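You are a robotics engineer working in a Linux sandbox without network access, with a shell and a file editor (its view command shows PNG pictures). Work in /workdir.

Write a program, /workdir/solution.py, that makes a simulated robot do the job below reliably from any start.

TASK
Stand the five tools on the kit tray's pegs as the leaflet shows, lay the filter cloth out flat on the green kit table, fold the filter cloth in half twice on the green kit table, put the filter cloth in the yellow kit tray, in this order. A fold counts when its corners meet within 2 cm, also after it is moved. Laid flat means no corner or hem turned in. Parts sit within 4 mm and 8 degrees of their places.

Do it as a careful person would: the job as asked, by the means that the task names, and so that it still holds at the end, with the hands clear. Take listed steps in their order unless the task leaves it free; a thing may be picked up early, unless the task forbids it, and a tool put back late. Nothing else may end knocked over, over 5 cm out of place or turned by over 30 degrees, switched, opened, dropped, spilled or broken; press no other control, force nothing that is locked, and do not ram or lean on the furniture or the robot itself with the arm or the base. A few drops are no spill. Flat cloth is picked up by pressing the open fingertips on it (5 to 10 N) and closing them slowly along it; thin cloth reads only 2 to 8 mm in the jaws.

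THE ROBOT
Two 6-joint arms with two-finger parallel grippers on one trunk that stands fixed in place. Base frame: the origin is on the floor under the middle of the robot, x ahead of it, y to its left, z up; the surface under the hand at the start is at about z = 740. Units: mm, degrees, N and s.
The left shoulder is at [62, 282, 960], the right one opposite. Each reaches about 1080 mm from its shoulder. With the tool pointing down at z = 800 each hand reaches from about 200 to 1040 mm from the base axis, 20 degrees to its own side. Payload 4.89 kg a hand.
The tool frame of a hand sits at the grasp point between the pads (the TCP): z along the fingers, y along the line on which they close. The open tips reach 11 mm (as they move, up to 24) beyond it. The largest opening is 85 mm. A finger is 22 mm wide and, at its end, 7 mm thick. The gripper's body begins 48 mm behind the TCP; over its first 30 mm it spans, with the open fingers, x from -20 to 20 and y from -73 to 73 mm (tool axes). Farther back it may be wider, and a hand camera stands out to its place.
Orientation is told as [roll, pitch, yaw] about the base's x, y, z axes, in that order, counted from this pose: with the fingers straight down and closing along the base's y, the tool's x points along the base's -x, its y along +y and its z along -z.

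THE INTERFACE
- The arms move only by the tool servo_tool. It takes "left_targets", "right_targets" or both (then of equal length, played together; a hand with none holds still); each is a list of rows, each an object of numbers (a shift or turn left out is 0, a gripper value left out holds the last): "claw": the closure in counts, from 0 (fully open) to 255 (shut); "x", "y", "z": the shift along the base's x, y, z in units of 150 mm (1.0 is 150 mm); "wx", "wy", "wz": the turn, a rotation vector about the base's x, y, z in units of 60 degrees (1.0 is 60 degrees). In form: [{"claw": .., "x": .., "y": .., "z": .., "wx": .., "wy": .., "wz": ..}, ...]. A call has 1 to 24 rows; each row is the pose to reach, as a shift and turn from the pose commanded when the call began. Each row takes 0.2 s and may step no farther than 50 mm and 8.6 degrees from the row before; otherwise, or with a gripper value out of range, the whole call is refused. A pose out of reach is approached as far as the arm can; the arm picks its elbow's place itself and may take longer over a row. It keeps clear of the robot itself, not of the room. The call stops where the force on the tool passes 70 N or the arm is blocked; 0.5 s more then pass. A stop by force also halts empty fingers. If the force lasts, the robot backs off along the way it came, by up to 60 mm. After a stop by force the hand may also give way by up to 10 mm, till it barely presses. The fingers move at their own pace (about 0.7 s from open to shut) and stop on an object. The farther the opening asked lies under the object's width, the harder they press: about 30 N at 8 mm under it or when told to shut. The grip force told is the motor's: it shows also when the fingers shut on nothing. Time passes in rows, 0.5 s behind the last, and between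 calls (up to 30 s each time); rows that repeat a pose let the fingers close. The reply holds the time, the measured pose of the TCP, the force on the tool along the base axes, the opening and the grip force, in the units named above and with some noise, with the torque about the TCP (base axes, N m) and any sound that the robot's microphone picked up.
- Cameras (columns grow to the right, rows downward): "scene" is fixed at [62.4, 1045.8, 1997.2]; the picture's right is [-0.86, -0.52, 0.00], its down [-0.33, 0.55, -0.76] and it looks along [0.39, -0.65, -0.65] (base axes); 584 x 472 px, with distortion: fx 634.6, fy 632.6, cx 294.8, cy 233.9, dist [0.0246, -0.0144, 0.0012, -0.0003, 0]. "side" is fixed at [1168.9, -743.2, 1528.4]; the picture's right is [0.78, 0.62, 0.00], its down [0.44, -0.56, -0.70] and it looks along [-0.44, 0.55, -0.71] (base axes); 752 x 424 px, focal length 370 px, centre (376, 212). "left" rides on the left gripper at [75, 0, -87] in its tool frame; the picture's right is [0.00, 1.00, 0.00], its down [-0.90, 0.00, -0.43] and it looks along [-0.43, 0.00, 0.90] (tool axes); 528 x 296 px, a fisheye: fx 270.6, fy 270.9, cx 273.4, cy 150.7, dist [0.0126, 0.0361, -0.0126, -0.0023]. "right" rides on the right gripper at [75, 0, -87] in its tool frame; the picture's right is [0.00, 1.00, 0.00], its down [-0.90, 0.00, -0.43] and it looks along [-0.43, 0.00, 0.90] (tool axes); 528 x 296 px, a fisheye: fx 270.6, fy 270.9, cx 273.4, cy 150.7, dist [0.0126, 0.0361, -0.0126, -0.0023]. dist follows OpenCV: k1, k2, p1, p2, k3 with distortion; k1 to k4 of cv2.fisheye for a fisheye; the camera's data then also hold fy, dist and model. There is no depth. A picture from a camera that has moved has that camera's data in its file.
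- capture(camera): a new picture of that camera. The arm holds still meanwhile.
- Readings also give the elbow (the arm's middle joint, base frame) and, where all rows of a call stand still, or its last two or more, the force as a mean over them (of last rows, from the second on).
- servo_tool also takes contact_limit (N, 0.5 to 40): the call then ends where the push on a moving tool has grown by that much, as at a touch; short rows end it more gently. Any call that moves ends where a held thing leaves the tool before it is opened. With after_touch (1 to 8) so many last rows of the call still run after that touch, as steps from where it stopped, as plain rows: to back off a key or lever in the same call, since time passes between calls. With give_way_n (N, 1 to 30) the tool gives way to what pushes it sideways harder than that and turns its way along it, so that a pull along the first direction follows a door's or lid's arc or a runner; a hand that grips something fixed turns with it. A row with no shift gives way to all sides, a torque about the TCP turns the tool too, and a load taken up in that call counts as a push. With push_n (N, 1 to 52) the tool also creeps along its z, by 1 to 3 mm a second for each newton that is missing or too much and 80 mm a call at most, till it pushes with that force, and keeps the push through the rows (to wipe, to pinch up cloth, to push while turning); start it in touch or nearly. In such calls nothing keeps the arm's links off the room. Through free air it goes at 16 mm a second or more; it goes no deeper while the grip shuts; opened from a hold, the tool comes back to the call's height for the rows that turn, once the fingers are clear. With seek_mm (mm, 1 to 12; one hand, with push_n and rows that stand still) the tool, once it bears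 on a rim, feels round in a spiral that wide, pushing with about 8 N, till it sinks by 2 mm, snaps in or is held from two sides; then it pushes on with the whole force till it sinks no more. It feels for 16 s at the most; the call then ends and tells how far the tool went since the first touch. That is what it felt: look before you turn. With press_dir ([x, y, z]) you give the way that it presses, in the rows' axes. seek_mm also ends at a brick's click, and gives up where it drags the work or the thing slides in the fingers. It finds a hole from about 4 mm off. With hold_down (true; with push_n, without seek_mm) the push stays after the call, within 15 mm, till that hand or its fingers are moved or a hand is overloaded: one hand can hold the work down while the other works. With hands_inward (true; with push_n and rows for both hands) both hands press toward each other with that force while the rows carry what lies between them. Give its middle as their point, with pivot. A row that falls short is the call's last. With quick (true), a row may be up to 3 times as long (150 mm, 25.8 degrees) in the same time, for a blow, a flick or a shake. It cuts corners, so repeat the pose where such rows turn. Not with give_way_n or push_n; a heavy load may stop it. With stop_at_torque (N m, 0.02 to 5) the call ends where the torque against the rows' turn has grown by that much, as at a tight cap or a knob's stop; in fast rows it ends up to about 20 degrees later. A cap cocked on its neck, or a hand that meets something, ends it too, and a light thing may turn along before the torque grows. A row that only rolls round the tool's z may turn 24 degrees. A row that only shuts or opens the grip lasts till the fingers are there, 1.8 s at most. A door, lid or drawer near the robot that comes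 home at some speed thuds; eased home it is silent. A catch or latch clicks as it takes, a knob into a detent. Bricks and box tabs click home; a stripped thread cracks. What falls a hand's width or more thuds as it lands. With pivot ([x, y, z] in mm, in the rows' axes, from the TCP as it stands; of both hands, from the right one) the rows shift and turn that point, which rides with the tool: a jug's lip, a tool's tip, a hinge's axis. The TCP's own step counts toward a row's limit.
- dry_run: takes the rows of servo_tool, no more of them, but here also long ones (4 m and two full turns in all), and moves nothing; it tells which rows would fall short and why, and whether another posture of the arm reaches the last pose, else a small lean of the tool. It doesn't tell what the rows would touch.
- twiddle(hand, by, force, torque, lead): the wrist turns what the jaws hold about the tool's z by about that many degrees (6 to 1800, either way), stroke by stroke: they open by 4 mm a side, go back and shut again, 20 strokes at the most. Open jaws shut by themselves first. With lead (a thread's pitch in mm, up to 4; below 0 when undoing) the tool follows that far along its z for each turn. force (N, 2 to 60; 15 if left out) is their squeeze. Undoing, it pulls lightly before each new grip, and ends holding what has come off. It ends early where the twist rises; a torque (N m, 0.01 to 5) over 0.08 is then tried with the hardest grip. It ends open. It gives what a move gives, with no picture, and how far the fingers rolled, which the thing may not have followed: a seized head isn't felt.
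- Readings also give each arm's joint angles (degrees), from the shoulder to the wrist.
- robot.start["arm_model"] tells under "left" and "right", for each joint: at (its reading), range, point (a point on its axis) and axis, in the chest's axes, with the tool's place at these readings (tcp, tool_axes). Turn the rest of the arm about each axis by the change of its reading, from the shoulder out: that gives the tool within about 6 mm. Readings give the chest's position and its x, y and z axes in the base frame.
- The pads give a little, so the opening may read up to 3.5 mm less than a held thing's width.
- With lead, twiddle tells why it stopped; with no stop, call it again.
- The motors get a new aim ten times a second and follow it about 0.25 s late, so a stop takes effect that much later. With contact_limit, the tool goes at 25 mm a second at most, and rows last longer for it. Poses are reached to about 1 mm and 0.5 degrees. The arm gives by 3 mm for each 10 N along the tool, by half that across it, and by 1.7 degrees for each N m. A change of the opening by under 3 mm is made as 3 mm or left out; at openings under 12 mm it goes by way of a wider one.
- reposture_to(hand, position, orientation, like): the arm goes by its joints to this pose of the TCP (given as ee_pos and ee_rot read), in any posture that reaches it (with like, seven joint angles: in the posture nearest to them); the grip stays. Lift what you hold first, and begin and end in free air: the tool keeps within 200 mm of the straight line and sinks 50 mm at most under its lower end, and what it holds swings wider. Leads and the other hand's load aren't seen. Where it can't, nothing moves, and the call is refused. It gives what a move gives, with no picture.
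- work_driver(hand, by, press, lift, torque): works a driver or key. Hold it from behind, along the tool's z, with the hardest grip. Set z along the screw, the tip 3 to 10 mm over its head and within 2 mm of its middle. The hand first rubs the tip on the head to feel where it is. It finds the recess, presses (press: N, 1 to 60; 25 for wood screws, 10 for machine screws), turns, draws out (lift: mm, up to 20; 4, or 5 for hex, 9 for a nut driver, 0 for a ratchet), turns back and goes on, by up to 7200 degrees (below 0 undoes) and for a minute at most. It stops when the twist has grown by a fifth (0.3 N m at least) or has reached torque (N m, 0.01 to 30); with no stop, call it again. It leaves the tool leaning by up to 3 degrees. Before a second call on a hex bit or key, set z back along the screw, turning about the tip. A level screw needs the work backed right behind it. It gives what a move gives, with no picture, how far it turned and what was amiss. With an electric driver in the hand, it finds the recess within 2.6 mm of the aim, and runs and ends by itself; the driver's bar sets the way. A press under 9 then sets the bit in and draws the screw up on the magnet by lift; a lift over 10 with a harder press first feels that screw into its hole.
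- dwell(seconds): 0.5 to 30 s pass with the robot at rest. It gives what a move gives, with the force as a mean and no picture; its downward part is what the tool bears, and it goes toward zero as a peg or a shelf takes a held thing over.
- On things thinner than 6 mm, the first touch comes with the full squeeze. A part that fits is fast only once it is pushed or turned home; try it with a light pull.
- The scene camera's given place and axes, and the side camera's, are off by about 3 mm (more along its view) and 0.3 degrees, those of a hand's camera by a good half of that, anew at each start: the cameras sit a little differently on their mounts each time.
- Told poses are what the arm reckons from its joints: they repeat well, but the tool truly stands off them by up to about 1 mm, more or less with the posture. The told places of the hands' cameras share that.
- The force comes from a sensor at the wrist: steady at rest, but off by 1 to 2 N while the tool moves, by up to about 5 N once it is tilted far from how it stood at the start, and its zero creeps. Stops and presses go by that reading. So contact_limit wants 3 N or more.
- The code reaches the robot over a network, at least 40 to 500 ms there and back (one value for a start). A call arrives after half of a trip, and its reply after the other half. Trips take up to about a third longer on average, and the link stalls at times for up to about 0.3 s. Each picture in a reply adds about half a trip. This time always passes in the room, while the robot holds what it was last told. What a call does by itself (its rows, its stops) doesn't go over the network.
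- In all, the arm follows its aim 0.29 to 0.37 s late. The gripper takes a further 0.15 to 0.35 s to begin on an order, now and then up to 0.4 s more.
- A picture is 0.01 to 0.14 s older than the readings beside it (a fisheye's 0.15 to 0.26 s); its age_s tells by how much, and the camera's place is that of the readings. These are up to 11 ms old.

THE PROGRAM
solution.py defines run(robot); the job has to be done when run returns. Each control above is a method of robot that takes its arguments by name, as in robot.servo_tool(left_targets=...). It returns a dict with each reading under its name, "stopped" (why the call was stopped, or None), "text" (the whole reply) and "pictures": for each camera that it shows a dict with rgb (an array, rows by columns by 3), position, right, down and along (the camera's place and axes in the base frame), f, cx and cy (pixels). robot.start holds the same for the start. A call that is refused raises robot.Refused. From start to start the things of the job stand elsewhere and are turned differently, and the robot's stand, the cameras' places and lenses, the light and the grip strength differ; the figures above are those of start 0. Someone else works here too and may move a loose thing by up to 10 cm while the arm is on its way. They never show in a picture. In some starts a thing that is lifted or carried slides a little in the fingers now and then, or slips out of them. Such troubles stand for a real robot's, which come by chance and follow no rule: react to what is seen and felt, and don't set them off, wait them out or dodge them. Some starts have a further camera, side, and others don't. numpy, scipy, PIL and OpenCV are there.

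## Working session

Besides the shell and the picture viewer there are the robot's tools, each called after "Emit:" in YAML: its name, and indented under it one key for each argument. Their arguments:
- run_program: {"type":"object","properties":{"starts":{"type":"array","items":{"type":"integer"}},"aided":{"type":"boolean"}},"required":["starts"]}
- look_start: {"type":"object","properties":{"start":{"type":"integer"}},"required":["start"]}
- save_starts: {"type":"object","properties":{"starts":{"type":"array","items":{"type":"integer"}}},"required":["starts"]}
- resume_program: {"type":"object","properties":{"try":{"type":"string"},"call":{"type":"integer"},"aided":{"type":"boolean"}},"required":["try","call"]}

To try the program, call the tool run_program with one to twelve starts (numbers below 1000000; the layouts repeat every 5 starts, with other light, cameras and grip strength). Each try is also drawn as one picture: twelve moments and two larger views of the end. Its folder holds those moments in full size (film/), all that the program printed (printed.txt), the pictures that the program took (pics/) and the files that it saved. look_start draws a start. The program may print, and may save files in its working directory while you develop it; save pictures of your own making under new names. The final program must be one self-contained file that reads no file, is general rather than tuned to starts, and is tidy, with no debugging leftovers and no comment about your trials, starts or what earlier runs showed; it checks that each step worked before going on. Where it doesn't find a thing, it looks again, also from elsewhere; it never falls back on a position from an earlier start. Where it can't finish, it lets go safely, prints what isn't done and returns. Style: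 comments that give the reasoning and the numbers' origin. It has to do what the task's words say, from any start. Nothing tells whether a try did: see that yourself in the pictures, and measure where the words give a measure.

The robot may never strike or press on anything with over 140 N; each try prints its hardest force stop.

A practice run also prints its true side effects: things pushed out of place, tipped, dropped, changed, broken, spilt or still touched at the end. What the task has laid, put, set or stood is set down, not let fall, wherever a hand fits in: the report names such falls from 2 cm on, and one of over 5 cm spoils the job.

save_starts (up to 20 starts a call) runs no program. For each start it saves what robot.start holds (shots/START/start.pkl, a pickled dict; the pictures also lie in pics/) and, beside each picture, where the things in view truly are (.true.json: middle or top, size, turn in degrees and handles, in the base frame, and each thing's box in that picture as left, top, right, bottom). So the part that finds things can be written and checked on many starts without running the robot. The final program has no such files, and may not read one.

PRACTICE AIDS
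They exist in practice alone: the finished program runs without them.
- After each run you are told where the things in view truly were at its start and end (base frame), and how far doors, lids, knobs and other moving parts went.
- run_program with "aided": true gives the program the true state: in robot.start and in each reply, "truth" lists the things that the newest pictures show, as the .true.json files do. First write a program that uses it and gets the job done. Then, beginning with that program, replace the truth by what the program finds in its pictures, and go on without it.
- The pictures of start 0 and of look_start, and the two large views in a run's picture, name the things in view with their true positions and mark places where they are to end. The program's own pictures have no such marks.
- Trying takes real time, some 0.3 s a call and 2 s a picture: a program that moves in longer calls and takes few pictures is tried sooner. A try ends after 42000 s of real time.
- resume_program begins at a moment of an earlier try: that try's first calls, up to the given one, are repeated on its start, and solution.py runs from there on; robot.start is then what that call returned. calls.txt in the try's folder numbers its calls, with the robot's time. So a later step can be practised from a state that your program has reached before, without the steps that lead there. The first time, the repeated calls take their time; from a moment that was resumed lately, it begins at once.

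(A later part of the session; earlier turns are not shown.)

```bash
cd /workdir; cat src/10_base.py src/20_vision.py
```

```text
import collections
import functools
import itertools

import cv2
import numpy as np
from scipy import ndimage, optimize, sparse
from scipy.sparse import csgraph
from scipy.spatial.transform import Rotation

# --------------------------------------------------------------------------
# The robot: geometry, moves and pictures.  Units: mm, degrees, N.
# --------------------------------------------------------------------------
HANDS = ("left", "right")
SIDE = {"left": 1.0, "right": -1.0}
OTHER = {"left": "right", "right": "left"}
UP = np.array([0.0, 0.0, 1.0])
TABLE_Z = 740.0
# Link lengths, as robot.start["arm_model"] gives them.
ARM_BASE = np.array([60.0, 420.0, 960.0])
UPPER_ARM, FOREARM, WRIST_SIDE, WRIST_LINK, WRIST_TO_TCP = 425.0, 392.0, 134.0, 100.0, 242.0
# The tool's axes at orientation [0, 0, 0], and the hand camera in the tool's frame.
TOOL_AXES = np.diag([-1.0, 1.0, -1.0])
CAMERA_IN_TOOL = np.array([75.0, 0.0, -87.0])
CAMERA_AXES = np.array([[0.0, 1.0, 0.0], [-0.903, 0.0, -0.43], [-0.43, 0.0, 0.903]])
MAX_GAP = 85.2
# Above the 1 to 2 N by which the force reading is off in motion.
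TOUCH = 5.0


class Trouble(Exception):
    """A step did not work out; the caller looks again and retries."""


class Beyond(Trouble):
    """A thing is out of sight or of reach, which trying again will hardly mend."""


def unit(v):
    v = np.asarray(v, float)
    return v / max(np.linalg.norm(v), 1e-9)


def dist(a, b):
    return float(np.linalg.norm(np.subtract(a, b)))


def heading(angle):
    return np.array([np.cos(np.radians(angle)), np.sin(np.radians(angle))])


def bearing(v):
    return float(np.degrees(np.arctan2(v[1], v[0])))


def left_of(v):
    return np.array([-v[1], v[0]])


def wrap(angle, period=360.0):
    return (angle + period / 2) % period - period / 2


def above(xy, height):
    """The point that lies so high over the table."""
    return np.array([xy[0], xy[1], TABLE_Z + height])


def facing(yaw, lean=0.0, toward=None):
    """Fingers down and yawed, then swung by `lean` to point toward a bearing."""
    axis = -left_of(heading(yaw if toward is None else toward))
    return (Rotation.from_rotvec(np.r_[axis, 0.0] * lean, degrees=True)
            * Rotation.from_euler("z", yaw, degrees=True))


def yawed(angle):
    return Rotation.from_euler("z", angle, degrees=True)


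def yaw_of(rot):
    """A hand's yaw, read off the line on which its fingers close."""
    return wrap(bearing(rot.apply([0.0, 1.0, 0.0])) - 90)


def between(first, second, share):
    """The pose (position, rotation) part of the way from one pose to another."""
    turn = (second[1] * first[1].inv()).as_rotvec()
    return first[0] + (second[0] - first[0]) * share, Rotation.from_rotvec(turn * share) * first[1]


def poses_along(way):
    """The poses through some waypoints, at most 25 mm and 12 degrees apart."""
    for first, second in zip(way, way[1:]):
        steps = max(dist(first[0], second[0]) / 25, np.degrees((second[1] * first[1].inv()).magnitude()) / 12)
        for share in np.linspace(0, 1, 2 + int(steps)):
            yield between(first, second, share)


def tool_axes(rot):
    return rot.as_matrix() @ TOOL_AXES


def tip_reach(gap):
    """How far the tips stand beyond the TCP: they swing on 57 mm links, 11 mm open to 24 shut."""
    return 24.0 - 57.0 + np.sqrt(57.0 ** 2 - (gap / 2 - 6.3) ** 2)


def tips_at(point, rot, gap=0.0):
    """The pose with the fingertips to both sides of a point and their lowest edge at its height."""
    axes = tool_axes(rot)
    return point + (11 * abs(axes[2, 0]) + (gap / 2 + 7) * abs(axes[2, 1])) * UP - tip_reach(gap) * axes[:, 2], rot


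def arm_base(hand):
    return ARM_BASE * [1.0, SIDE[hand], 1.0]


def outward(hand, point):
    """The bearing of a point from the arm's own base."""
    return bearing(np.asarray(point)[:2] - arm_base(hand)[:2])


def posture(hand, pos, rot):
    """The wrist's middle, the way in which the link behind it points, and the bearing of the arm's plane."""
    along = tool_axes(rot)[:, 2]
    wrist = pos - WRIST_TO_TCP * along
    aside = np.degrees(np.arcsin(min(WRIST_SIDE / dist(wrist[:2], arm_base(hand)[:2]), 1.0)))
    plane = outward(hand, wrist) + SIDE[hand] * aside
    return wrist, np.cross(along, np.r_[heading(plane + 90), 0.0]), plane


def reach_margin(hand, pos, rot):
    """By how many mm the arm, elbow up, is short of being stretched; below 0 if it can't get there."""
    axes, base = tool_axes(rot), arm_base(hand)
    wrist, link, plane = posture(hand, pos, rot)
    roll = np.degrees(np.arctan2(link @ axes[:, 1], -link @ axes[:, 0]))
    # Stay 20 degrees off the wrist's singularity and inside the last joint's 175 degrees.
    if dist(wrist[:2], base[:2]) < 2 * WRIST_SIDE or np.linalg.norm(link) < 0.34 or abs(roll) > 168:
        return -1000.0
    joint = wrist - WRIST_LINK * unit(link) - base
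    return UPPER_ARM + FOREARM - float(np.hypot(joint[:2] @ heading(plane), joint[2]))


def within_reach(hand, pos, rot, margin=6.0):
    """The rotation, leaned away from the arm's base by as little as it takes to reach pos."""
    axis = np.r_[-left_of(heading(outward(hand, pos))), 0.0]
    leaning = (Rotation.from_rotvec(axis * lean, degrees=True) * rot for lean in range(0, 70, 2))
    return next((r for r in leaning if reach_margin(hand, pos, r) > margin), rot)


def reaching(hand, point, rot, gap=0.0):
    """As tips_at, with the hand leaned outward by as much as the reach asks."""
    axis = np.r_[-left_of(heading(outward(hand, point))), 0.0]
    for lean in range(0, 70, 2):
        pose = tips_at(point, Rotation.from_rotvec(axis * lean, degrees=True) * rot, gap)
        if reach_margin(hand, *pose) > 8:
            return pose
    raise Beyond(f"the {hand} hand does not reach that far")


def hand_spheres(pos, rot, gap):
    """Centres and radii of spheres that stand for fingers, links, body, camera and wrist."""
    tip, half = tip_reach(gap), gap / 2
    finger = [(6, half + 3.5, tip - 4, 5), (6, half + 6, tip - 22, 8), (4, half + 12, tip - 42, 14),
              (0, half / 2 + 36, -48, 18), (0, 42, -72, 22)]
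    parts = np.array([(sx * x, sy * y, z, r) for x, y, z, r in finger for sx in (1, -1) for sy in (1, -1)]
                     + [(0, 0, -70, 22), (0, 0, -115, 40), (82, 0, -101, 26)] + [(0, 0, z, 44) for z in (-165, -220, -270)])
    return pos + parts[:, :3] @ tool_axes(rot).T, parts[:, 3]


def arms_apart(left, right, gap=MAX_GAP):
    """The least distance between the arms at two poses; the wrist's housings are 80 mm thick."""
    spheres = []
    for hand, (pos, rot) in zip(HANDS, (left, right)):
        centres, radii = hand_spheres(pos, rot, gap)
        wrist, link, plane = posture(hand, pos, rot)
        housings = wrist + np.array([(50, 0), (100, 0), (130, 0), (100, 67), (100, 134)]) @ [
            -unit(link), np.r_[SIDE[hand] * heading(plane + 90), 0.0]]
        spheres.append((np.vstack([centres, housings]), np.r_[radii, [42.0] * len(housings)]))
    (first, first_radii), (second, second_radii) = spheres
    return float((np.linalg.norm(first[:, None] - second, axis=-1) - first_radii[:, None] - second_radii).min())


class Rig:
    """The two arms, commanded in absolute poses."""

    def __init__(self, robot):
        self.robot = robot
        self.state = robot.start
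        # Rows count from the pose last commanded, so that is kept here.
        self.aim = {hand: (self.pos(hand), self.rot(hand)) for hand in HANDS}
        self.mount_error = {hand: np.zeros(6) for hand in HANDS}

    def pos(self, hand):
        return np.array(self.state[hand + "_ee_pos"], float)

    def rot(self, hand):
        return Rotation.from_euler("xyz", self.state[hand + "_ee_rot"], degrees=True)

    def gap(self, hand):
        return float(self.state[hand + "_finger_gap"])

    def squeeze(self, hand):
        return float(self.state[hand + "_grasp_force"])

    def force(self, hand):
        return np.array(self.state[hand + "_contact_force"], float)

    def steady_force(self, hand):
        self.state = self.robot.dwell(seconds=1.0)
        return self.force(hand)

    def tips(self, hand):
        return self.pos(hand) + tip_reach(self.gap(hand)) * tool_axes(self.rot(hand))[:, 2]

    def picture(self, hand):
        return Picture(self.robot.capture(camera=hand)["pictures"][hand], self.gap(hand), self.mount_error[hand])

    def play(self, rows, **options):
        """Run rows of (position, rotation, opening or None) per hand; gives why they stopped, or None."""
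        for first in range(0, len(next(iter(rows.values()))), 24):
            targets = {}
            for hand, poses in rows.items():
                origin, turned = self.aim[hand]
                targets[hand + "_targets"] = part = []
                for pos, rot, gap in poses[first:first + 24]:
                    step = np.r_[(pos - origin) / 150.0, (rot * turned.inv()).as_rotvec(degrees=True) / 60.0]
                    part.append(dict(zip(("x", "y", "z", "wx", "wy", "wz"), map(float, step))))
                    if gap is not None:
                        part[-1]["claw"] = float(np.clip(255.0 * (1.0 - gap / MAX_GAP), 0.0, 255.0))
            try:
                self.state = self.robot.servo_tool(**targets, **options)
            except self.robot.Refused as refusal:
                raise Trouble(f"a move was refused: {refusal}") from refusal
            stopped = self.state["stopped"]
            for hand, poses in rows.items():
                pos, rot, _ = poses[first:first + 24][-1]
                # After a stop, a press or a row that fell short, the robot aims at where it stands.
                miss = dist(pos, self.pos(hand)) + 60 * (rot * self.rot(hand).inv()).magnitude()
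                give = 1.5 + 0.6 * np.linalg.norm(self.force(hand))
                lost = self.state["stopped"] or miss > give or "push_n" in options
                self.aim[hand] = (self.pos(hand), self.rot(hand)) if lost else (pos, rot)
                if miss > 15 and "push_n" not in options:
                    stopped = stopped or f"the {hand} hand fell short"
            if stopped:
                return stopped
        return None

    def closest(self, paths):
        """How near the arms come to each other on their way, as far as that is under 100 mm."""
        count = max(map(len, paths.values()))
        stages = list(zip(*([self.aim[hand], *paths.get(hand, [self.aim[hand]] * count)] for hand in HANDS)))
        least = 100.0
        for first, second in zip(stages, stages[1:]):
            for share in np.linspace(1, 0, 1 + int(max(dist(a[0], b[0]) for a, b in zip(first, second)) / 35), endpoint=False):
                left, right = (between(a, b, share) for a, b in zip(first, second))
                if dist(left[0][:2], right[0][:2]) < 400:
                    least = min(least, arms_apart(left, right))
        return least

    def follow(self, paths, speed=240.0, gap=None, **options):
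        """Take each hand through its (position, rotation) waypoints, the hands in step."""
        if self.closest(paths) < min(arms_apart(*map(self.aim.get, HANDS)) - 2, 0.0):
            raise Trouble("the arms would touch each other")
        rows = {hand: [] for hand in paths}
        last = {hand: self.aim[hand] for hand in paths}
        most_turn = 24.0 if options.get("quick") else 8.2
        for stage in zip(*paths.values()):
            goals = {hand: (np.asarray(pos, float), rot) for hand, (pos, rot) in zip(paths, stage)}
            count = int(np.ceil(max(max(dist(pos, last[hand][0]) / (0.2 * speed),
                                        np.degrees((rot * last[hand][1].inv()).magnitude()) / most_turn)
                                    for hand, (pos, rot) in goals.items()) - 1e-6))
            for hand, goal in goals.items():
                rows[hand] += [(*between(last[hand], goal, i / count), gap) for i in range(1, count + 1)]
            last = goals
        rows = {hand: poses or [(*last[hand], gap)] for hand, poses in rows.items()}
        return self.play(rows, **options)

    def move(self, hand, pos, rot=None, **options):
        return self.follow({hand: [(pos, self.aim[hand][1] if rot is None else rot)]}, **options)

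    def shift(self, hand, by, **options):
        return self.move(hand, self.aim[hand][0] + by, **options)

    def jaws(self, gaps):
        """Open or shut fingers; such a row lasts until they are there."""
        self.play({hand: [(*self.aim[hand], gap)] for hand, gap in gaps.items()})


# --------------------------------------------------------------------------
# Seeing: only the hand cameras are used, since the others stand anywhere.
# --------------------------------------------------------------------------
HIDDEN, GREEN, BLUE, ORANGE, YELLOW, DARK, GREY, BEIGE = range(8)
TABLE_RGB = np.array([92.0, 162.0, 132.0])


class Picture:
    """A hand camera's picture, with the camera's model and a colour class for each pixel."""

    def __init__(self, data, gap, mount_error=np.zeros(6)):
        self.rgb = np.ascontiguousarray(data["rgb"], dtype=np.uint8)
        self.told_origin = np.array(data["position"], float)
        self.told_axes = np.array([data["right"], data["down"], data["along"]], float)
        self.focal = np.array([data["f"], data.get("fy", data["f"])], float)
        self.centre = np.array([data["cx"], data["cy"]], float)
        # The lens as a table: a ray's angle off the axis against its radius in the picture.
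        self.angles = np.linspace(0.0, 1.45, 400)
        k = np.array(data.get("dist", np.zeros(5)), float)
        if data.get("model") == "fisheye":
            self.radii = self.angles * np.polyval([k[3], k[2], k[1], k[0], 1.0], self.angles ** 2)
        else:
            flat = np.tan(self.angles)
            self.radii = np.maximum.accumulate(flat * np.polyval([k[-1], k[1], k[0], 1.0], flat ** 2))
        self.remount(mount_error)
        self.tint = self._balanced()
        self.classes = self._classified(gap)

    def remount(self, error):
        """Correct the told pose by a shift (mm) and a turn (degrees) in the camera's own axes."""
        self.origin = self.told_origin + error[:3] @ self.told_axes
        self.axes = Rotation.from_rotvec(error[3:], degrees=True).as_matrix() @ self.told_axes

    def _pixels(self, local):
        side = np.maximum(np.hypot(local[..., 0], local[..., 1]), 1e-9)
        radius = np.interp(np.arctan2(side, local[..., 2]), self.angles, self.radii)
        return local[..., :2] * (radius / side)[..., None] * self.focal + self.centre

    def project(self, points):
        """Pixels of base-frame points; those beside or behind the camera land outside the picture."""
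        return self._pixels((np.asarray(points, float) - self.origin) @ self.axes.T)

    def rays(self, pixels):
        flat = (np.asarray(pixels, float) - self.centre) / self.focal
        radius = np.maximum(np.linalg.norm(flat, axis=-1), 1e-9)
        angle = np.interp(radius, self.radii, self.angles)
        return np.concatenate([flat * (np.sin(angle) / radius)[..., None], np.cos(angle)[..., None]], -1) @ self.axes

    def on_level(self, pixels, height):
        """Where the rays through these pixels meet the level so high over the table."""
        rays = self.rays(pixels)
        length = (TABLE_Z + height - self.origin[2]) / np.minimum(rays[..., 2], -1e-3)
        return (self.origin + rays * length[..., None])[..., :2]

    def sample(self, image, points, smooth=False):
        """The image's values at a grid of base-frame points; 0 outside the picture."""
        return cv2.remap(image, self.project(points).astype(np.float32), None,
                         cv2.INTER_LINEAR if smooth else cv2.INTER_NEAREST)

    def _balanced(self):
        """Exposure and colour cast are taken out by scaling the table top to its usual green."""
        soft = cv2.GaussianBlur(self.rgb.astype(np.float32), (0, 0), 0.7)
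        r, g, b = np.moveaxis(soft, -1, 0)
        table = (g > 1.25 * r) & (g > 1.03 * b) & (b > 1.05 * r) & (g > 50)
        if table.sum() < 1500:
            return soft
        lit = table & (g >= np.median(g[table]))
        gain = TABLE_RGB / np.median(soft[lit], axis=0)
        # Cameras also differ in saturation, which is no cast: the cast is put right only in part.
        return soft * (gain[1] * np.clip(gain / gain[1], 0.88, 1.14) ** 0.5).astype(np.float32)

    def _classified(self, gap):
        r, g, b = np.moveaxis(self.tint, -1, 0)
        classes = np.where((r > 1.04 * b) | (g > 175), BEIGE, GREY).astype(np.uint8)
        classes[(b < 0.5 * g) & (r > 0.9 * g)] = YELLOW
        classes[(g > 1.22 * r) & (g > 0.95 * b)] = GREEN
        classes[(self.tint.max(axis=-1) < 50) | ((self.tint.max(axis=-1) < 74) & (g - r < 25))] = DARK
        classes[(r > 1.55 * g + 8) & (r > b)] = ORANGE
        classes[(b > 1.12 * g + 8) & (b > 1.45 * r + 8)] = BLUE
        # The fingers: pad, its bracket and the link down to the body, as (x, from y, to y, z).
        tip = tip_reach(gap)
        half = gap / 2
        levels = [(13, half - 2.5, half + 10.5, tip + 2), (14, half - 2.5, half + 18, tip - 18),
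                  (15, half - 2.5, half + 22, tip - 38), (20, half - 2, half + 33, tip - 47), (20, 8, half / 2 + 50, -52)]
        for sign, pair in itertools.product((1, -1), zip(levels, levels[1:])):
            corners = np.array([(sx * x, sign * y, z) for x, *ys, z in pair for y in ys for sx in (1, -1)])
            pixels = self._pixels((corners - CAMERA_IN_TOOL) @ CAMERA_AXES.T)
            cv2.fillConvexPoly(classes, cv2.convexHull(np.round(pixels).astype(np.int32)), HIDDEN)
        return classes

    def patches(self, colours, least):
        """The pixels (column, row) of each patch of these colours, the largest first."""
        mask = cv2.morphologyEx(np.isin(self.classes, colours).astype(np.uint8), cv2.MORPH_OPEN, np.ones((3, 3)))
        _, labels, stats, _ = cv2.connectedComponentsWithStats(mask)
        order = 1 + np.argsort(-stats[1:, cv2.CC_STAT_AREA])
        return [np.argwhere(labels == i)[:, ::-1] for i in order if stats[i, cv2.CC_STAT_AREA] >= least]


def loft(*levels):
    """A solid as rings of points, from (height, half length, half width, corner radius) levels."""
    angle = np.radians(np.concatenate([np.linspace(0.01, 89.99, 6) + 90 * i for i in range(4)]))
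    way = np.stack([np.cos(angle), np.sin(angle)], -1)
    return np.array([np.c_[np.sign(way) * [a - r, b - r] + way * r, np.full(len(way), z)] for z, a, b, r in levels])


def resting(rings, place):
    """Rotation and foot of a solid on the table.

    A place is (x, y, yaw); that of a fallen tool goes on with its tilt, its spin and how high it is propped up.
    """
    x, y, yaw, tilt, spin, propped = np.r_[place, 0.0, 0.0, 0.0][:6]
    rot = Rotation.from_euler("ZYZ", [yaw, tilt, spin], degrees=True).as_matrix()
    return rot, np.array([x, y, TABLE_Z + abs(propped) - (rings @ rot[2]).min()])


def silhouette(picture, rings):
    """A solid's outline, filled, at twice the picture's resolution, and the colour classes there."""
    pixels = picture.project(rings)
    size = picture.classes.shape[::-1]
    low = np.clip(np.floor(pixels.min(axis=(0, 1))).astype(int) - 6, 0, np.subtract(size, 1))
    high = np.clip(np.ceil(pixels.max(axis=(0, 1))).astype(int) + 7, low + 1, size)
    classes = cv2.resize(picture.classes[low[1]:high[1], low[0]:high[0]], None, fx=2, fy=2,
                         interpolation=cv2.INTER_NEAREST)
    mask = np.zeros_like(classes)
    fine = np.round(((pixels - low) * 2 + 0.5) * 8).astype(np.int32)
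    for i in range(len(fine) - 1):
        cv2.fillConvexPoly(mask, cv2.convexHull(fine[i:i + 2].reshape(-1, 2)), 1, shift=3)
    return mask, classes


def class_counts(mask, classes):
    return cv2.calcHist([classes], [0], mask, [8], [0, 8]).ravel()


def climb(score, start, steps, rounds):
    """Maximise by trying steps along each axis, halving them each round."""
    best = np.array(start, float)
    value = score(best)
    for scale in 0.5 ** np.arange(rounds):
        for _ in range(8):
            before = value
            for step in np.diag(steps)[np.flatnonzero(steps)] * scale:
                for trial in (best + step, best - step):
                    trial_value = score(trial)
                    if trial_value > value:
                        best, value = trial, trial_value
                        break
            if value == before:
                break
    return best


class Thing:
    """A rigid thing that is known by its shape and its colours."""

    def __init__(self, name, rings, colours, marks):
        self.name = name
        self.rings = rings
        self.height = rings[-1, 0, 2]
        self.half = rings.max(axis=(0, 1))[:2]
        self.round = abs(rings[-1, :, 0].max() - rings[-1, :, 1].max()) < 1
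        self.colours = list(colours)
        # Marks: (colours, least share of the outline that they fill).
        self.marks = marks
        self.weights = np.full(8, -0.5)
        self.weights[[HIDDEN, GREEN]] = 0.0, -1.0
        self.weights[self.colours] = 1.0
        self.place = None

    def solid(self, place, floor=0.0):
        rot, foot = resting(self.rings, place)
        return self.rings @ rot.T + foot + floor * UP

    def fit(self, pictures, place, step=8.0, rounds=6, floor=0.0):
        """The place nearby at which the outline covers most of the thing's colours and least else."""
        def score(trial):
            solid = self.solid(trial, floor)
            return sum(class_counts(*silhouette(picture, solid)) @ self.weights for picture in pictures)
        spin = 0.0 if self.round else min(3.0, 60.0 / self.half.max())
        steps = [1.0, 1.0, spin] if len(place) == 3 else [1.0, 1.0, 1.0, 0.5, spin, 0.5 * (len(pictures) > 1)]
        return climb(score, place, step * np.array(steps), rounds)

    def match(self, pictures, solid, marks=()):
        """Near 1 where the thing's colours fill this solid's outlines and end there; 0 or less if not."""
        inside, around = np.zeros(8), np.zeros(8)
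        for picture in pictures:
            mask, classes = silhouette(picture, solid)
            inside += class_counts(mask, classes)
            around += class_counts(cv2.dilate(mask, np.ones((19, 19))) - cv2.dilate(mask, np.ones((7, 7))), classes)
        inside[HIDDEN] = around[HIDDEN] = 0.0
        if inside.sum() < 800 or any(inside[colours].sum() < share * inside.sum() for colours, share in marks):
            return 0.0
        return inside[self.colours].sum() / inside.sum() - around[self.colours].sum() / max(around.sum(), 1.0)


class Tool(Thing):
    """A tool, with the height at which it is gripped and its width there."""

    def __init__(self, name, levels, colours, marks, grip_height, grip_width, soft=False):
        # All tools begin with the same socket, 37 mm wide and 32 mm high.
        levels = [level if len(level) == 4 else (*level, level[1], level[1]) for level in [(0, 18.6), (32, 18.3), *levels]]
        super().__init__(name, loft(*levels), colours, marks)
        self.grip_height = grip_height
        self.grip_width = grip_width
        self.soft = soft

    def opening(self, width):
        """The opening to ask for; a full squeeze would press a rubber socket oval, too narrow for its peg."""
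        return width - 2.7 if self.soft else 0.0


def make_tools():
    """The tools in the leaflet's order, which is also that of their pegs from left to right.

    The shapes are measured from side views; a flat mouth lies along the tool's own x.
    """
    return [
        Tool("crevice tool", [(57, 16.8, 5, 5), (135, 14.8, 4.6, 4.5)], [DARK], [([DARK], 0.7)], 108, 14),
        Tool("blower cone", [(78, 7.2), (104, 4.8)], [ORANGE], [([ORANGE], 0.6)], 100, 15),
        Tool("dusting brush", [(52, 25), (76, 27.3)], [DARK, BEIGE], [([DARK], 0.15), ([BEIGE], 0.15)], 70, 54),
        Tool("stepped adaptor", [(34, 16), (50, 15.7), (52, 13.5), (66, 13.2), (68, 11), (82, 10.8)],
             [BLUE, DARK], [([BLUE], 0.55)], 60, 34, soft=True),
        Tool("upholstery tool", [(52, 23, 13, 10), (74, 32, 8.5, 4)], [GREY, ORANGE, DARK],
             [([GREY, ORANGE], 0.35), ([GREY], 0.15)], 78, 29),
    ]
```

```bash
cd /workdir; cat src/30_world.py
```

```text
# --------------------------------------------------------------------------
# The bench: what stands where, and how the hands get about without touching it.
# --------------------------------------------------------------------------
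# The tray's own x points from the cloth's compartment to the pegs; measured from close pictures.
PEGS = np.array([(113.0, y) for y in (100.0, 55.7, 2.0, -51.4, -97.3)])
PEG_TOP, TRAY_FLOOR, TRAY_WALL = 25.5, 4.0, 30.0
COMPARTMENT = np.array([-43.0, 0.0])
BIN_RIM = 16.0
# The green mat ends this far short of the table's edge.
RIM = 4.0
# Places from which the hands look over the table (TCP x, y, height), nearest first.
LOOKOUTS = [{"left": (730, 200, 290), "right": (730, -420, 290)},
            {"left": (770, 380, 270), "right": (700, -90, 270)},
            {"left": (690, 40, 250), "right": (770, -560, 270)}]
PARKED = {"left": (above((580, 460), 250), facing(0)), "right": (above((600, -520), 250), facing(0))}
# All of the table top that the arms can reach, as a grid.
GRID_STEP = 6.0
GRID = np.stack(np.meshgrid(np.arange(480, 1200, GRID_STEP), np.arange(-860, 660, GRID_STEP), indexing="ij"), -1)


def level(points, height):
    """Points of the table top, raised to a height."""
    points = np.asarray(points, float)
    return np.concatenate([points, np.full(points.shape[:-1] + (1,), TABLE_Z + height)], -1)


def from_frame(place, points):
    ahead = heading(place[2])
    return np.asarray(place[:2]) + np.asarray(points) @ np.array([ahead, left_of(ahead)])


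def box_distance(place, half, points):
    """Distance of points from a rectangle on the table, or a disc if `half` is one number; negative inside."""
    if np.ndim(half) == 0:
        return np.linalg.norm(points - np.asarray(place[:2]), axis=-1) - half
    ahead = heading(place[2])
    beyond = np.abs((points - np.asarray(place[:2])) @ np.array([ahead, left_of(ahead)]).T) - half
    return np.linalg.norm(np.maximum(beyond, 0.0), axis=-1) + np.minimum(beyond.max(axis=-1), 0.0)


def clearance(obstacles, centres, radii):
    """The least distance between spheres and upright boxes (place, half size, height)."""
    least = 1000.0
    for place, half, height in obstacles:
        aside = box_distance(place, half, centres[:, :2])
        over = centres[:, 2] - TABLE_Z - height
        apart = np.hypot(np.maximum(aside, 0), np.maximum(over, 0)) + np.minimum(np.maximum(aside, over), 0)
        least = min(least, float((apart - radii).min()))
    return least


def find_peg(picture, guess, reach=9.0):
    """The middle of the peg top near a guess, or None.  The top is a bright disc, 27 mm wide."""
    span = np.arange(-reach - 20, reach + 20.1, 0.5)
    patch = np.asarray(guess) + np.stack(np.meshgrid(span, span, indexing="ij"), -1)
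    light = picture.sample(np.ascontiguousarray(picture.tint[..., 1]), level(patch, PEG_TOP), smooth=True)
    yellow = picture.sample(picture.classes, level(patch, PEG_TOP)) == YELLOW
    radius = np.hypot(*np.meshgrid(*[np.arange(-18, 18.1, 0.5)] * 2))
    disc, ring = radius < 13, (radius > 15) & (radius < 18)
    contrast = cv2.filter2D(np.log(light + 20), -1, disc / disc.sum() - ring / ring.sum())
    contrast[cv2.filter2D(yellow.astype(np.float32), -1, (radius < 15) / (radius < 15).sum()) < 0.97] = 0
    contrast[np.linalg.norm(patch - guess, axis=-1) > reach] = 0
    peak = np.unravel_index(contrast.argmax(), contrast.shape)
    if contrast[peak] < 0.1:
        return None
    # Along each ray the top ends where it first gets a tenth darker; a circle is fitted to these ends.
    ways = np.array([heading(a) for a in range(0, 360, 6)])
    radii = np.arange(8, 19, 0.2)
    rays = ndimage.map_coordinates(light, np.moveaxis(peak + 2 * ways[:, None] * radii[:, None], -1, 0), order=1)
    darker = rays < 0.9 * np.median(rays[:, :8])
    ends = (ways * radii[darker.argmax(axis=1)][:, None])[darker.any(axis=1)]
    if len(ends) < 30:
        return None
    circle = optimize.least_squares(lambda c: np.linalg.norm(ends - c[:2], axis=1) - c[2], [0, 0, 13.5],
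                                    loss="soft_l1", f_scale=0.5)
    good = 11.5 < circle.x[2] < 16 and np.median(np.abs(circle.fun)) < 0.8
    return patch[peak] + circle.x[:2] if good else None


class Bench:
    """What is known of the table and the things on it."""

    def __init__(self, rig):
        self.rig = rig
        self.tools = make_tools()
        self.tray = Thing("kit tray", loft((0, 157, 127, 2), (TRAY_WALL, 157, 127, 2)), [YELLOW], [([YELLOW], 0.3)])
        self.bin = Thing("cloth bin", loft((0, 110, 135, 2), (45, 110, 135, 2)), [BLUE], [([BLUE], 0.2)])
        self.front = None
        self.top = None
        self.green = np.zeros(GRID.shape[:2], bool)
        self.heap = None
        self.gauged = False

    # ---- getting about ----

    def obstacles(self, but=None):
        boxes = [] if self.heap is None else [self.heap]
        for thing in [self.tray, self.bin, *self.tools]:
            if thing is but or thing.place is None:
                continue
            if thing not in self.tools:
                for side in np.array([(1, 0), (-1, 0), (0, 1), (0, -1)]):
                    wall = np.r_[from_frame(thing.place, side * (thing.half - 3)), thing.place[2]]
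                    boxes.append((wall, np.where(side, 3.0, thing.half), thing.height))
                if thing is self.tray:
                    row = np.r_[from_frame(thing.place, (PEGS[0, 0], 0)), thing.place[2]]
                    boxes.append((row, thing.half - (PEGS[0, 0], 0), PEG_TOP))
            elif len(thing.place) == 3:
                boxes.append((thing.place, thing.half[0] if thing.round else thing.half, thing.height + TRAY_FLOOR))
            else:
                middle = from_frame(thing.place, [thing.height / 2, 0])
                boxes.append((np.r_[middle, thing.place[2]], np.array([thing.height / 2, thing.half[0]]), 56.0))
        return boxes

    def room(self, points, but=None):
        """How far points of the table top are from the nearest thing."""
        boxes = [(box.place, box.half, 0) for box in (self.tray, self.bin) if box.place is not None]
        return np.min([box_distance(place, half, np.asarray(points)) for place, half, _ in boxes + self.obstacles(but)], axis=0)

    def route(self, hand, pos, rot, lowest=0.0):
        """Waypoints to a pose: up, across at the lowest height that clears everything, and down."""
        start, turned = self.rig.aim[hand]
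        pos = np.asarray(pos, float)
        middle = (start + pos) / 2
        # The wrist must not roll through its end stop, which lies opposite the arm's own bearing.
        rolls = [wrap(bearing(tool_axes(r)[:, 1]) - 90 - outward(hand, p) - 10 * SIDE[hand])
                 for p, r in ((start, turned), (pos, rot))]
        if abs(rolls[0] - rolls[1]) > 150:
            halfway = facing(outward(hand, middle) + 10 * SIDE[hand] + np.mean(rolls))
        else:
            halfway = between((start, turned), (pos, rot), 0.5)[1]
        obstacles, gap = self.obstacles(), self.rig.gap(hand)
        for height in np.arange(max(lowest, 70.0), max(lowest, 190.0) + 1, 20.0):
            way = [(above(p, max(p[2] - TABLE_Z, height)), r) for p, r in ((start, turned), (middle, halfway), (pos, rot))]
            if all(clearance(obstacles, *hand_spheres(p, r, gap)) > 14 for p, r in poses_along(way)):
                break
        return [(p, within_reach(hand, p, r, 3.0)) for p, r in way] + [(pos, rot)]

    def low_way(self, start, goal, tool):
        """Spots, 24 mm apart, that lead a tool round the other things and keep it off the table's edge."""
        radius = min(tool.half.max(), 28.0)
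        inland = ndimage.distance_transform_edt(self.top) * GRID_STEP
        toll = 1 + np.clip(130 - inland, 0, None) ** 2 / 500 + 500.0 * (GRID[..., 0] > max(start[0], goal[0]) + 60)
        for place, half, height in self.obstacles(but=tool):
            apart = box_distance(place, half, GRID) - radius
            toll += (height / 45) ** 2 * (np.clip(40 - apart, 0, 35) ** 2 / 700 + 8.0 * (apart < 6))
        index = np.arange(toll.size).reshape(toll.shape)
        pairs = [(index[:-1], index[1:]), (index[:, :-1], index[:, 1:]),
                 (index[:-1, :-1], index[1:, 1:]), (index[:-1, 1:], index[1:, :-1])]
        first, second = (np.concatenate([pair[i].ravel() for pair in pairs]) for i in (0, 1))
        cells, toll = GRID.reshape(-1, 2), toll.ravel()
        cost = np.linalg.norm(cells[first] - cells[second], axis=1) * (toll[first] + toll[second])
        here, there = (np.linalg.norm(cells - p[:2], axis=1).argmin() for p in (start, goal))
        graph = sparse.coo_matrix((cost, (first, second)), shape=(len(cells), len(cells)))
        _, onward = csgraph.dijkstra(graph, directed=False, indices=there, return_predecessors=True)
        way = [here]
        while way[-1] != there:
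            way.append(onward[way[-1]])
        line = ndimage.uniform_filter1d(np.vstack([start[:2], start[:2], cells[way[1:-1]], goal, goal]), 3, axis=0)
        run = np.r_[0.0, np.linalg.norm(np.diff(line, axis=0), axis=1).cumsum()]
        marks = np.linspace(0.0, run[-1], 2 + int(run[-1] / 24))
        return np.stack([np.interp(marks, run, column) for column in line.T], -1)

    def travel(self, goals, gap=None, lowest=0.0):
        """Take empty hands to poses."""
        goals = {hand: goal for hand, goal in goals.items()
                 if dist(goal[0], self.rig.aim[hand][0]) > 0.3 or (goal[1] * self.rig.aim[hand][1].inv()).magnitude() > 0.01}
        routes = {hand: self.route(hand, *goal, lowest) for hand, goal in goals.items()}
        if len(routes) == 2 and self.rig.closest(routes) < 20:
            in_turn = [{hand: way + way[-1:] * len(way) if hand == first else [self.rig.aim[hand]] * len(way) + way
                        for hand, way in routes.items()} for first in HANDS]
            routes = max(routes, *in_turn, key=lambda paths: round(self.rig.closest(paths)))
        stopped = routes and self.rig.follow(routes, gap=gap)
        if stopped:
            raise Trouble(stopped)

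    def park(self, hand):
        self.travel({hand: PARKED[hand]})

    def travel_alone(self, hand, pos, rot, gap=MAX_GAP, lowest=0.0):
        """Take one hand to a pose and the other out of its way."""
        other = OTHER[hand]
        if dist(self.rig.aim[other][0][:2], pos[:2]) < 300 and dist(self.rig.aim[hand][0][:2], pos[:2]) < 250:
            self.park(other)
        self.travel({hand: (pos, rot), other: PARKED[other]}, gap, lowest)

    # ---- finding things ----

    def look_over(self, count):
        """Pictures of the table from so many lookouts per hand."""
        pictures = []
        for spots in LOOKOUTS[:count]:
            self.travel({hand: (above(spot, spot[2]), facing(0, -10)) for hand, spot in spots.items()}, MAX_GAP, 190)
            pictures += [self.rig.picture(hand) for hand in HANDS]
        return pictures

    def survey(self, count=2):
        """Find the table's outline, the tray, the bin and the tools afresh."""
        pictures = self.look_over(count)
        seen = np.array([picture.sample(picture.classes, level(GRID, 0)) for picture in pictures])
        self.green |= ndimage.binary_opening((seen == GREEN).any(axis=0), iterations=2)
        labels, _ = ndimage.label(self.green)
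        cells = np.argwhere(labels == 1 + np.bincount(labels.ravel(), minlength=2)[1:].argmax())
        if len(cells) < 2000:
            raise Trouble("the green table is not in sight")
        hull = cv2.convexHull(cells[:, ::-1].astype(np.int32))
        self.top = cv2.fillConvexPoly(np.zeros(labels.shape, np.uint8), hull, 1) > 0
        # The mat begins, on average, half a cell before its first cell.
        middle = np.abs(GRID[0, :, 1] + 100) < 300
        self.front = float(np.mean(GRID[self.top.argmax(axis=0)[middle], 0, 0])) - RIM - GRID_STEP / 2
        self.bin.place = self.find_box(self.bin, pictures)
        tray = self.find_box(self.tray, pictures)
        if tray is None:
            raise Trouble("the kit tray is not in sight")
        if tray is not self.tray.place:
            self.tray.place, self.gauged = tray, False
        for tool in self.tools:
            tool.place = self.find_tool(tool, pictures)
        self.heap = self.find_heap(pictures)
        return pictures

    def find_heap(self, pictures):
        """A box round the heaped cloth: beige that hides the table, nearer to the bin than the leaflet is."""
        seen = np.array([picture.sample(picture.classes, level(GRID, 30.0)) for picture in pictures])
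        covered = (seen == BEIGE).any(axis=0) & ~np.isin(seen, [GREEN, BLUE]).any(axis=0) & self.top
        labels, count = ndimage.label(ndimage.binary_opening(covered, iterations=2))
        patches = [cells for cells in (GRID[labels == i + 1] for i in range(count)) if len(cells) > 120]
        if not patches or self.bin.place is None:
            return None
        cells = min(patches, key=lambda cells: dist(cells.mean(axis=0), self.bin.place[:2]))
        middle, size, yaw = cv2.minAreaRect(cells.astype(np.float32))
        return np.r_[middle, yaw], np.array(size) / 2, 90.0

    def find_box(self, box, pictures, keep=0.93):
        """A box covers the cells at which no picture shows the table, neither at its foot nor at its rim."""
        seen = np.array([p.sample(p.classes, level(GRID, h)) for p in pictures for h in (0.0, box.height)])
        table = (seen == GREEN).any(axis=0)
        coloured = np.isin(seen, box.colours).any(axis=0) & ~table & self.top
        labels, _ = ndimage.label(ndimage.binary_closing(coloured, iterations=2))
        cells = GRID[labels == 1 + np.bincount(labels.ravel(), minlength=2)[1:].argmax()]
        if len(cells) < 300:
            return None
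        middle, _, yaw = cv2.minAreaRect(cells.astype(np.float32))
        near = np.linalg.norm(GRID - middle, axis=-1) < 300
        points, votes = GRID[near], (1.0 * coloured - table)[near]

        def score(place):
            return np.clip(0.5 - box_distance(place, box.half, points) / GRID_STEP, 0, 1) @ votes
        place = max((climb(score, [*middle, yaw + turn], [16, 16, 8], 6) for turn in (0, 90)), key=score)
        # A box that is seen only in part fits in more ways than one: it stays where it was if that fits as well.
        if box.place is not None and score(box.place) > keep * score(place):
            return box.place
        return np.r_[place[:2], wrap(place[2], 180)]

    def candidates(self, tool, pictures, heights):
        """Patches of the table over which, at these heights, the pictures show only the tool's colours."""
        seen = np.array([picture.sample(picture.classes, level(GRID, h)) for picture in pictures for h in heights])
        # One cell's leeway, as the cameras are off by a few mm and the crevice tool is thin.
        fitting = ndimage.binary_dilation(np.isin(seen, tool.colours), np.ones((1, 3, 3))).sum(axis=0)
        likely = (fitting >= 0.8 * (seen != HIDDEN).sum(axis=0)) & np.isin(seen, tool.marks[0][0]).any(axis=0)
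        likely &= self.top & (np.linalg.norm(np.abs(GRID) - ARM_BASE[:2], axis=-1) < 1150)
        if BLUE in tool.colours and self.bin.place is not None:
            likely &= box_distance(self.bin.place, self.bin.half, GRID) > 12
        labels, count = ndimage.label(likely)
        patches = [GRID[labels == i + 1] for i in range(count)]
        return sorted((cells for cells in patches if 3 <= len(cells) <= 500), key=len, reverse=True)[:6]

    def floor(self, xy):
        """The height of what a thing stands on there."""
        for box, height in ((self.tray, TRAY_FLOOR), (self.bin, 8.0)):
            if box.place is not None and box_distance(box.place, box.half, np.asarray(xy[:2])) < 0:
                return height
        return 0.0

    def over_bin(self, points):
        return self.bin.place is not None and box_distance(self.bin.place, self.bin.half, points).min() < -8

    def find_tool(self, tool, pictures):
        """The place, standing or fallen, that explains the pictures best; None if none does."""
        def tried(guess, rounds):
            floor = self.floor(guess)
            views = sorted((p for p in pictures if p.sample(p.classes, level([[guess[:2]]], 20))[0, 0] != HIDDEN),
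                           key=lambda p: dist(p.origin, above(guess, 0)))[:2]
            place = tool.fit(views, guess, rounds=rounds, floor=floor)
            solid = tool.solid(place, floor)
            # A sliver that peeps out from behind a finger proves nothing.
            shown = max((np.mean(p.sample(p.classes, solid) != HIDDEN) for p in views), default=0.0)
            return tool.match(views, solid, tool.marks) * min(shown / 0.7, 1.0), place

        if tool.place is not None:
            quality, place = tried(tool.place, 5)
            if quality > 0.8:
                return place
        found = [] if tool.place is None else [(quality, place)]
        found += [tried([*cells.mean(axis=0), yaw], 3)
                  for cells in self.candidates(tool, pictures, tool.height * np.array([0.15, 0.45, 0.75]))
                  for yaw in ((0,) if tool.round else (0, 90))]
        quality, place = max(found, key=lambda item: item[0], default=(0.0, None))
        if quality < 0.8:
            for cells in self.candidates(tool, pictures, [18.0]):
                middle = cells.mean(axis=0)
                lengthwise = bearing(np.linalg.svd(cells - middle, full_matrices=False)[2][0])
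                for turn in (0, 90, 180, 270) if len(cells) > 25 else ():
                    foot = middle - 0.45 * tool.height * heading(lengthwise + turn)
                    worth, fallen = tried([*foot, lengthwise + turn, 90, 90, 0], 3)
                    found.append((worth - 0.05, fallen))
            quality, place = max(found, key=lambda item: item[0], default=(0.0, None))
        return tried(place, 6)[1] if quality > 0.6 else None

    def gauge_tray(self):
        """Place the tray by its pegs, seen with the wrist at three rolls.

        The camera's mounting error turns with the wrist and the pegs don't, so both come out.
        """
        in_tray = sum(tool.place is not None and self.floor(tool.place) == TRAY_FLOOR for tool in self.tools)
        height = 190 if in_tray else 120
        for flip in (0, 180):
            place = self.tray.place + [0, 0, flip]
            sights = []
            for roll in (-80, 0, 90):
                pos = above(from_frame(place, PEGS[2]) + 25 * heading(self.tray.place[2] + roll), height)
                self.travel_alone("right", pos, within_reach("right", pos, facing(self.tray.place[2] + roll)))
                picture = self.rig.picture("right")
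                for peg in PEGS:
                    found = find_peg(picture, from_frame(place, peg), 14.0)
                    if found is not None:
                        sights.append((picture, picture.project(above(found, PEG_TOP)), peg))
            if len(sights) >= max(len(PEGS) - in_tray, 1):
                break
        else:
            raise Trouble("the pegs are not in sight")
        # How far the tray's yaw and the mounting error may be off; the latter, once found, stays as it is.
        known = self.rig.mount_error["right"]
        spread = np.r_[2.0, np.repeat([2.0, 0.2], 3) * (0.1 if known.any() else 1.0)]

        def misfit(unknown):
            errors = [(unknown[2:] - np.r_[place[2], known]) / spread]
            for picture, pixel, peg in sights:
                picture.remount(unknown[3:])
                errors.append((picture.on_level(pixel, PEG_TOP) - from_frame(unknown[:3], peg)) / 0.4)
            return np.concatenate(errors)
        solved = optimize.least_squares(misfit, np.r_[place, np.zeros(6)], loss="soft_l1").x
        self.tray.place, self.rig.mount_error["right"] = solved[:3], solved[3:]
        self.gauged = True

    def gauge_box(self, box):
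        """Place the tray or the bin anew, by two views from above it."""
        if box.place is None:
            return
        hand, pictures = "left" if box.place[1] > 0 else "right", []
        for aside in (70, -70):
            pos = above((min(box.place[0], 800.0), box.place[1] + aside), 260)
            self.travel_alone(hand, pos, within_reach(hand, pos, facing(0)), gap=0.0)
            pictures.append(self.rig.picture(hand))
        found = self.find_box(box, pictures, keep=0.985)
        box.place = box.place if found is None else found

    def follow_boxes(self, pictures):
        """Find the tray or the bin again if the table shows where it stood."""
        for box in (self.tray, self.bin):
            if box.place is not None:
                cells = level(GRID[box_distance(box.place, box.half, GRID) < -8][None], 0)
                if np.any([picture.sample(picture.classes, cells) == GREEN for picture in pictures], axis=0).sum() > 25:
                    self.gauge_box(box)

    def gauge_front(self, picture):
        """Place the table's front edge more finely, by a picture from above it."""
        xs, ys = self.front + np.arange(-15, 25, 0.5), picture.origin[1] + np.arange(-200, 201, 5.0)
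        seen = picture.sample(picture.classes, level(np.stack(np.meshgrid(xs, ys, indexing="ij"), -1), 0))
        plain = (seen[0] != HIDDEN) & (seen[0] != GREEN) & (seen[-10:] == GREEN).all(axis=0)
        if plain.sum() > 10:
            self.front = float(np.median(xs[(seen[:, plain] == GREEN).argmax(axis=0)])) - RIM

    def slide_bin(self, goal):
        """Slide the empty bin to a place, by the rim that faces the robot; gives whether it is seen there."""
        rig, box = self.rig, self.bin

        def pose(place, height):
            depth, yaw = box.half[int(abs(wrap(box.place[2], 180)) > 45)], wrap(box.place[2], 90) + place[2] - box.place[2]
            return reaching("left", above(place[:2] - (depth - BIN_RIM / 2) * heading(yaw), box.height + height), facing(yaw - 90))
        for tries_left in (2, 1, 0):
            self.gauge_box(box)
            off = np.r_[goal[:2] - box.place[:2], wrap(goal[2] - box.place[2], 90)]
            print("bin", box.place, off)  # DBG
            there = np.hypot(*off[:2]) < 20 and abs(off[2]) < 10
            if there or not tries_left:
                return there
            self.travel_alone("left", *pose(box.place, 12), gap=BIN_RIM + 40)
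            if not rig.move("left", *pose(box.place, -18), contact_limit=TOUCH):
                rig.jaws({"left": BIN_RIM - 8})
                rig.follow({"left": [pose(box.place + share * off, -18) for share in np.linspace(0.2, 1, 5)]}, speed=120)
                rig.jaws({"left": BIN_RIM + 30})
                box.place = box.place + off
            rig.shift("left", 40 * UP)

    def peg(self, tool):
        return from_frame(self.tray.place, PEGS[self.tools.index(tool)])

    def on_peg(self, tool):
        return tool.place is not None and len(tool.place) == 3 and dist(tool.place[:2], self.peg(tool)) < 12
```

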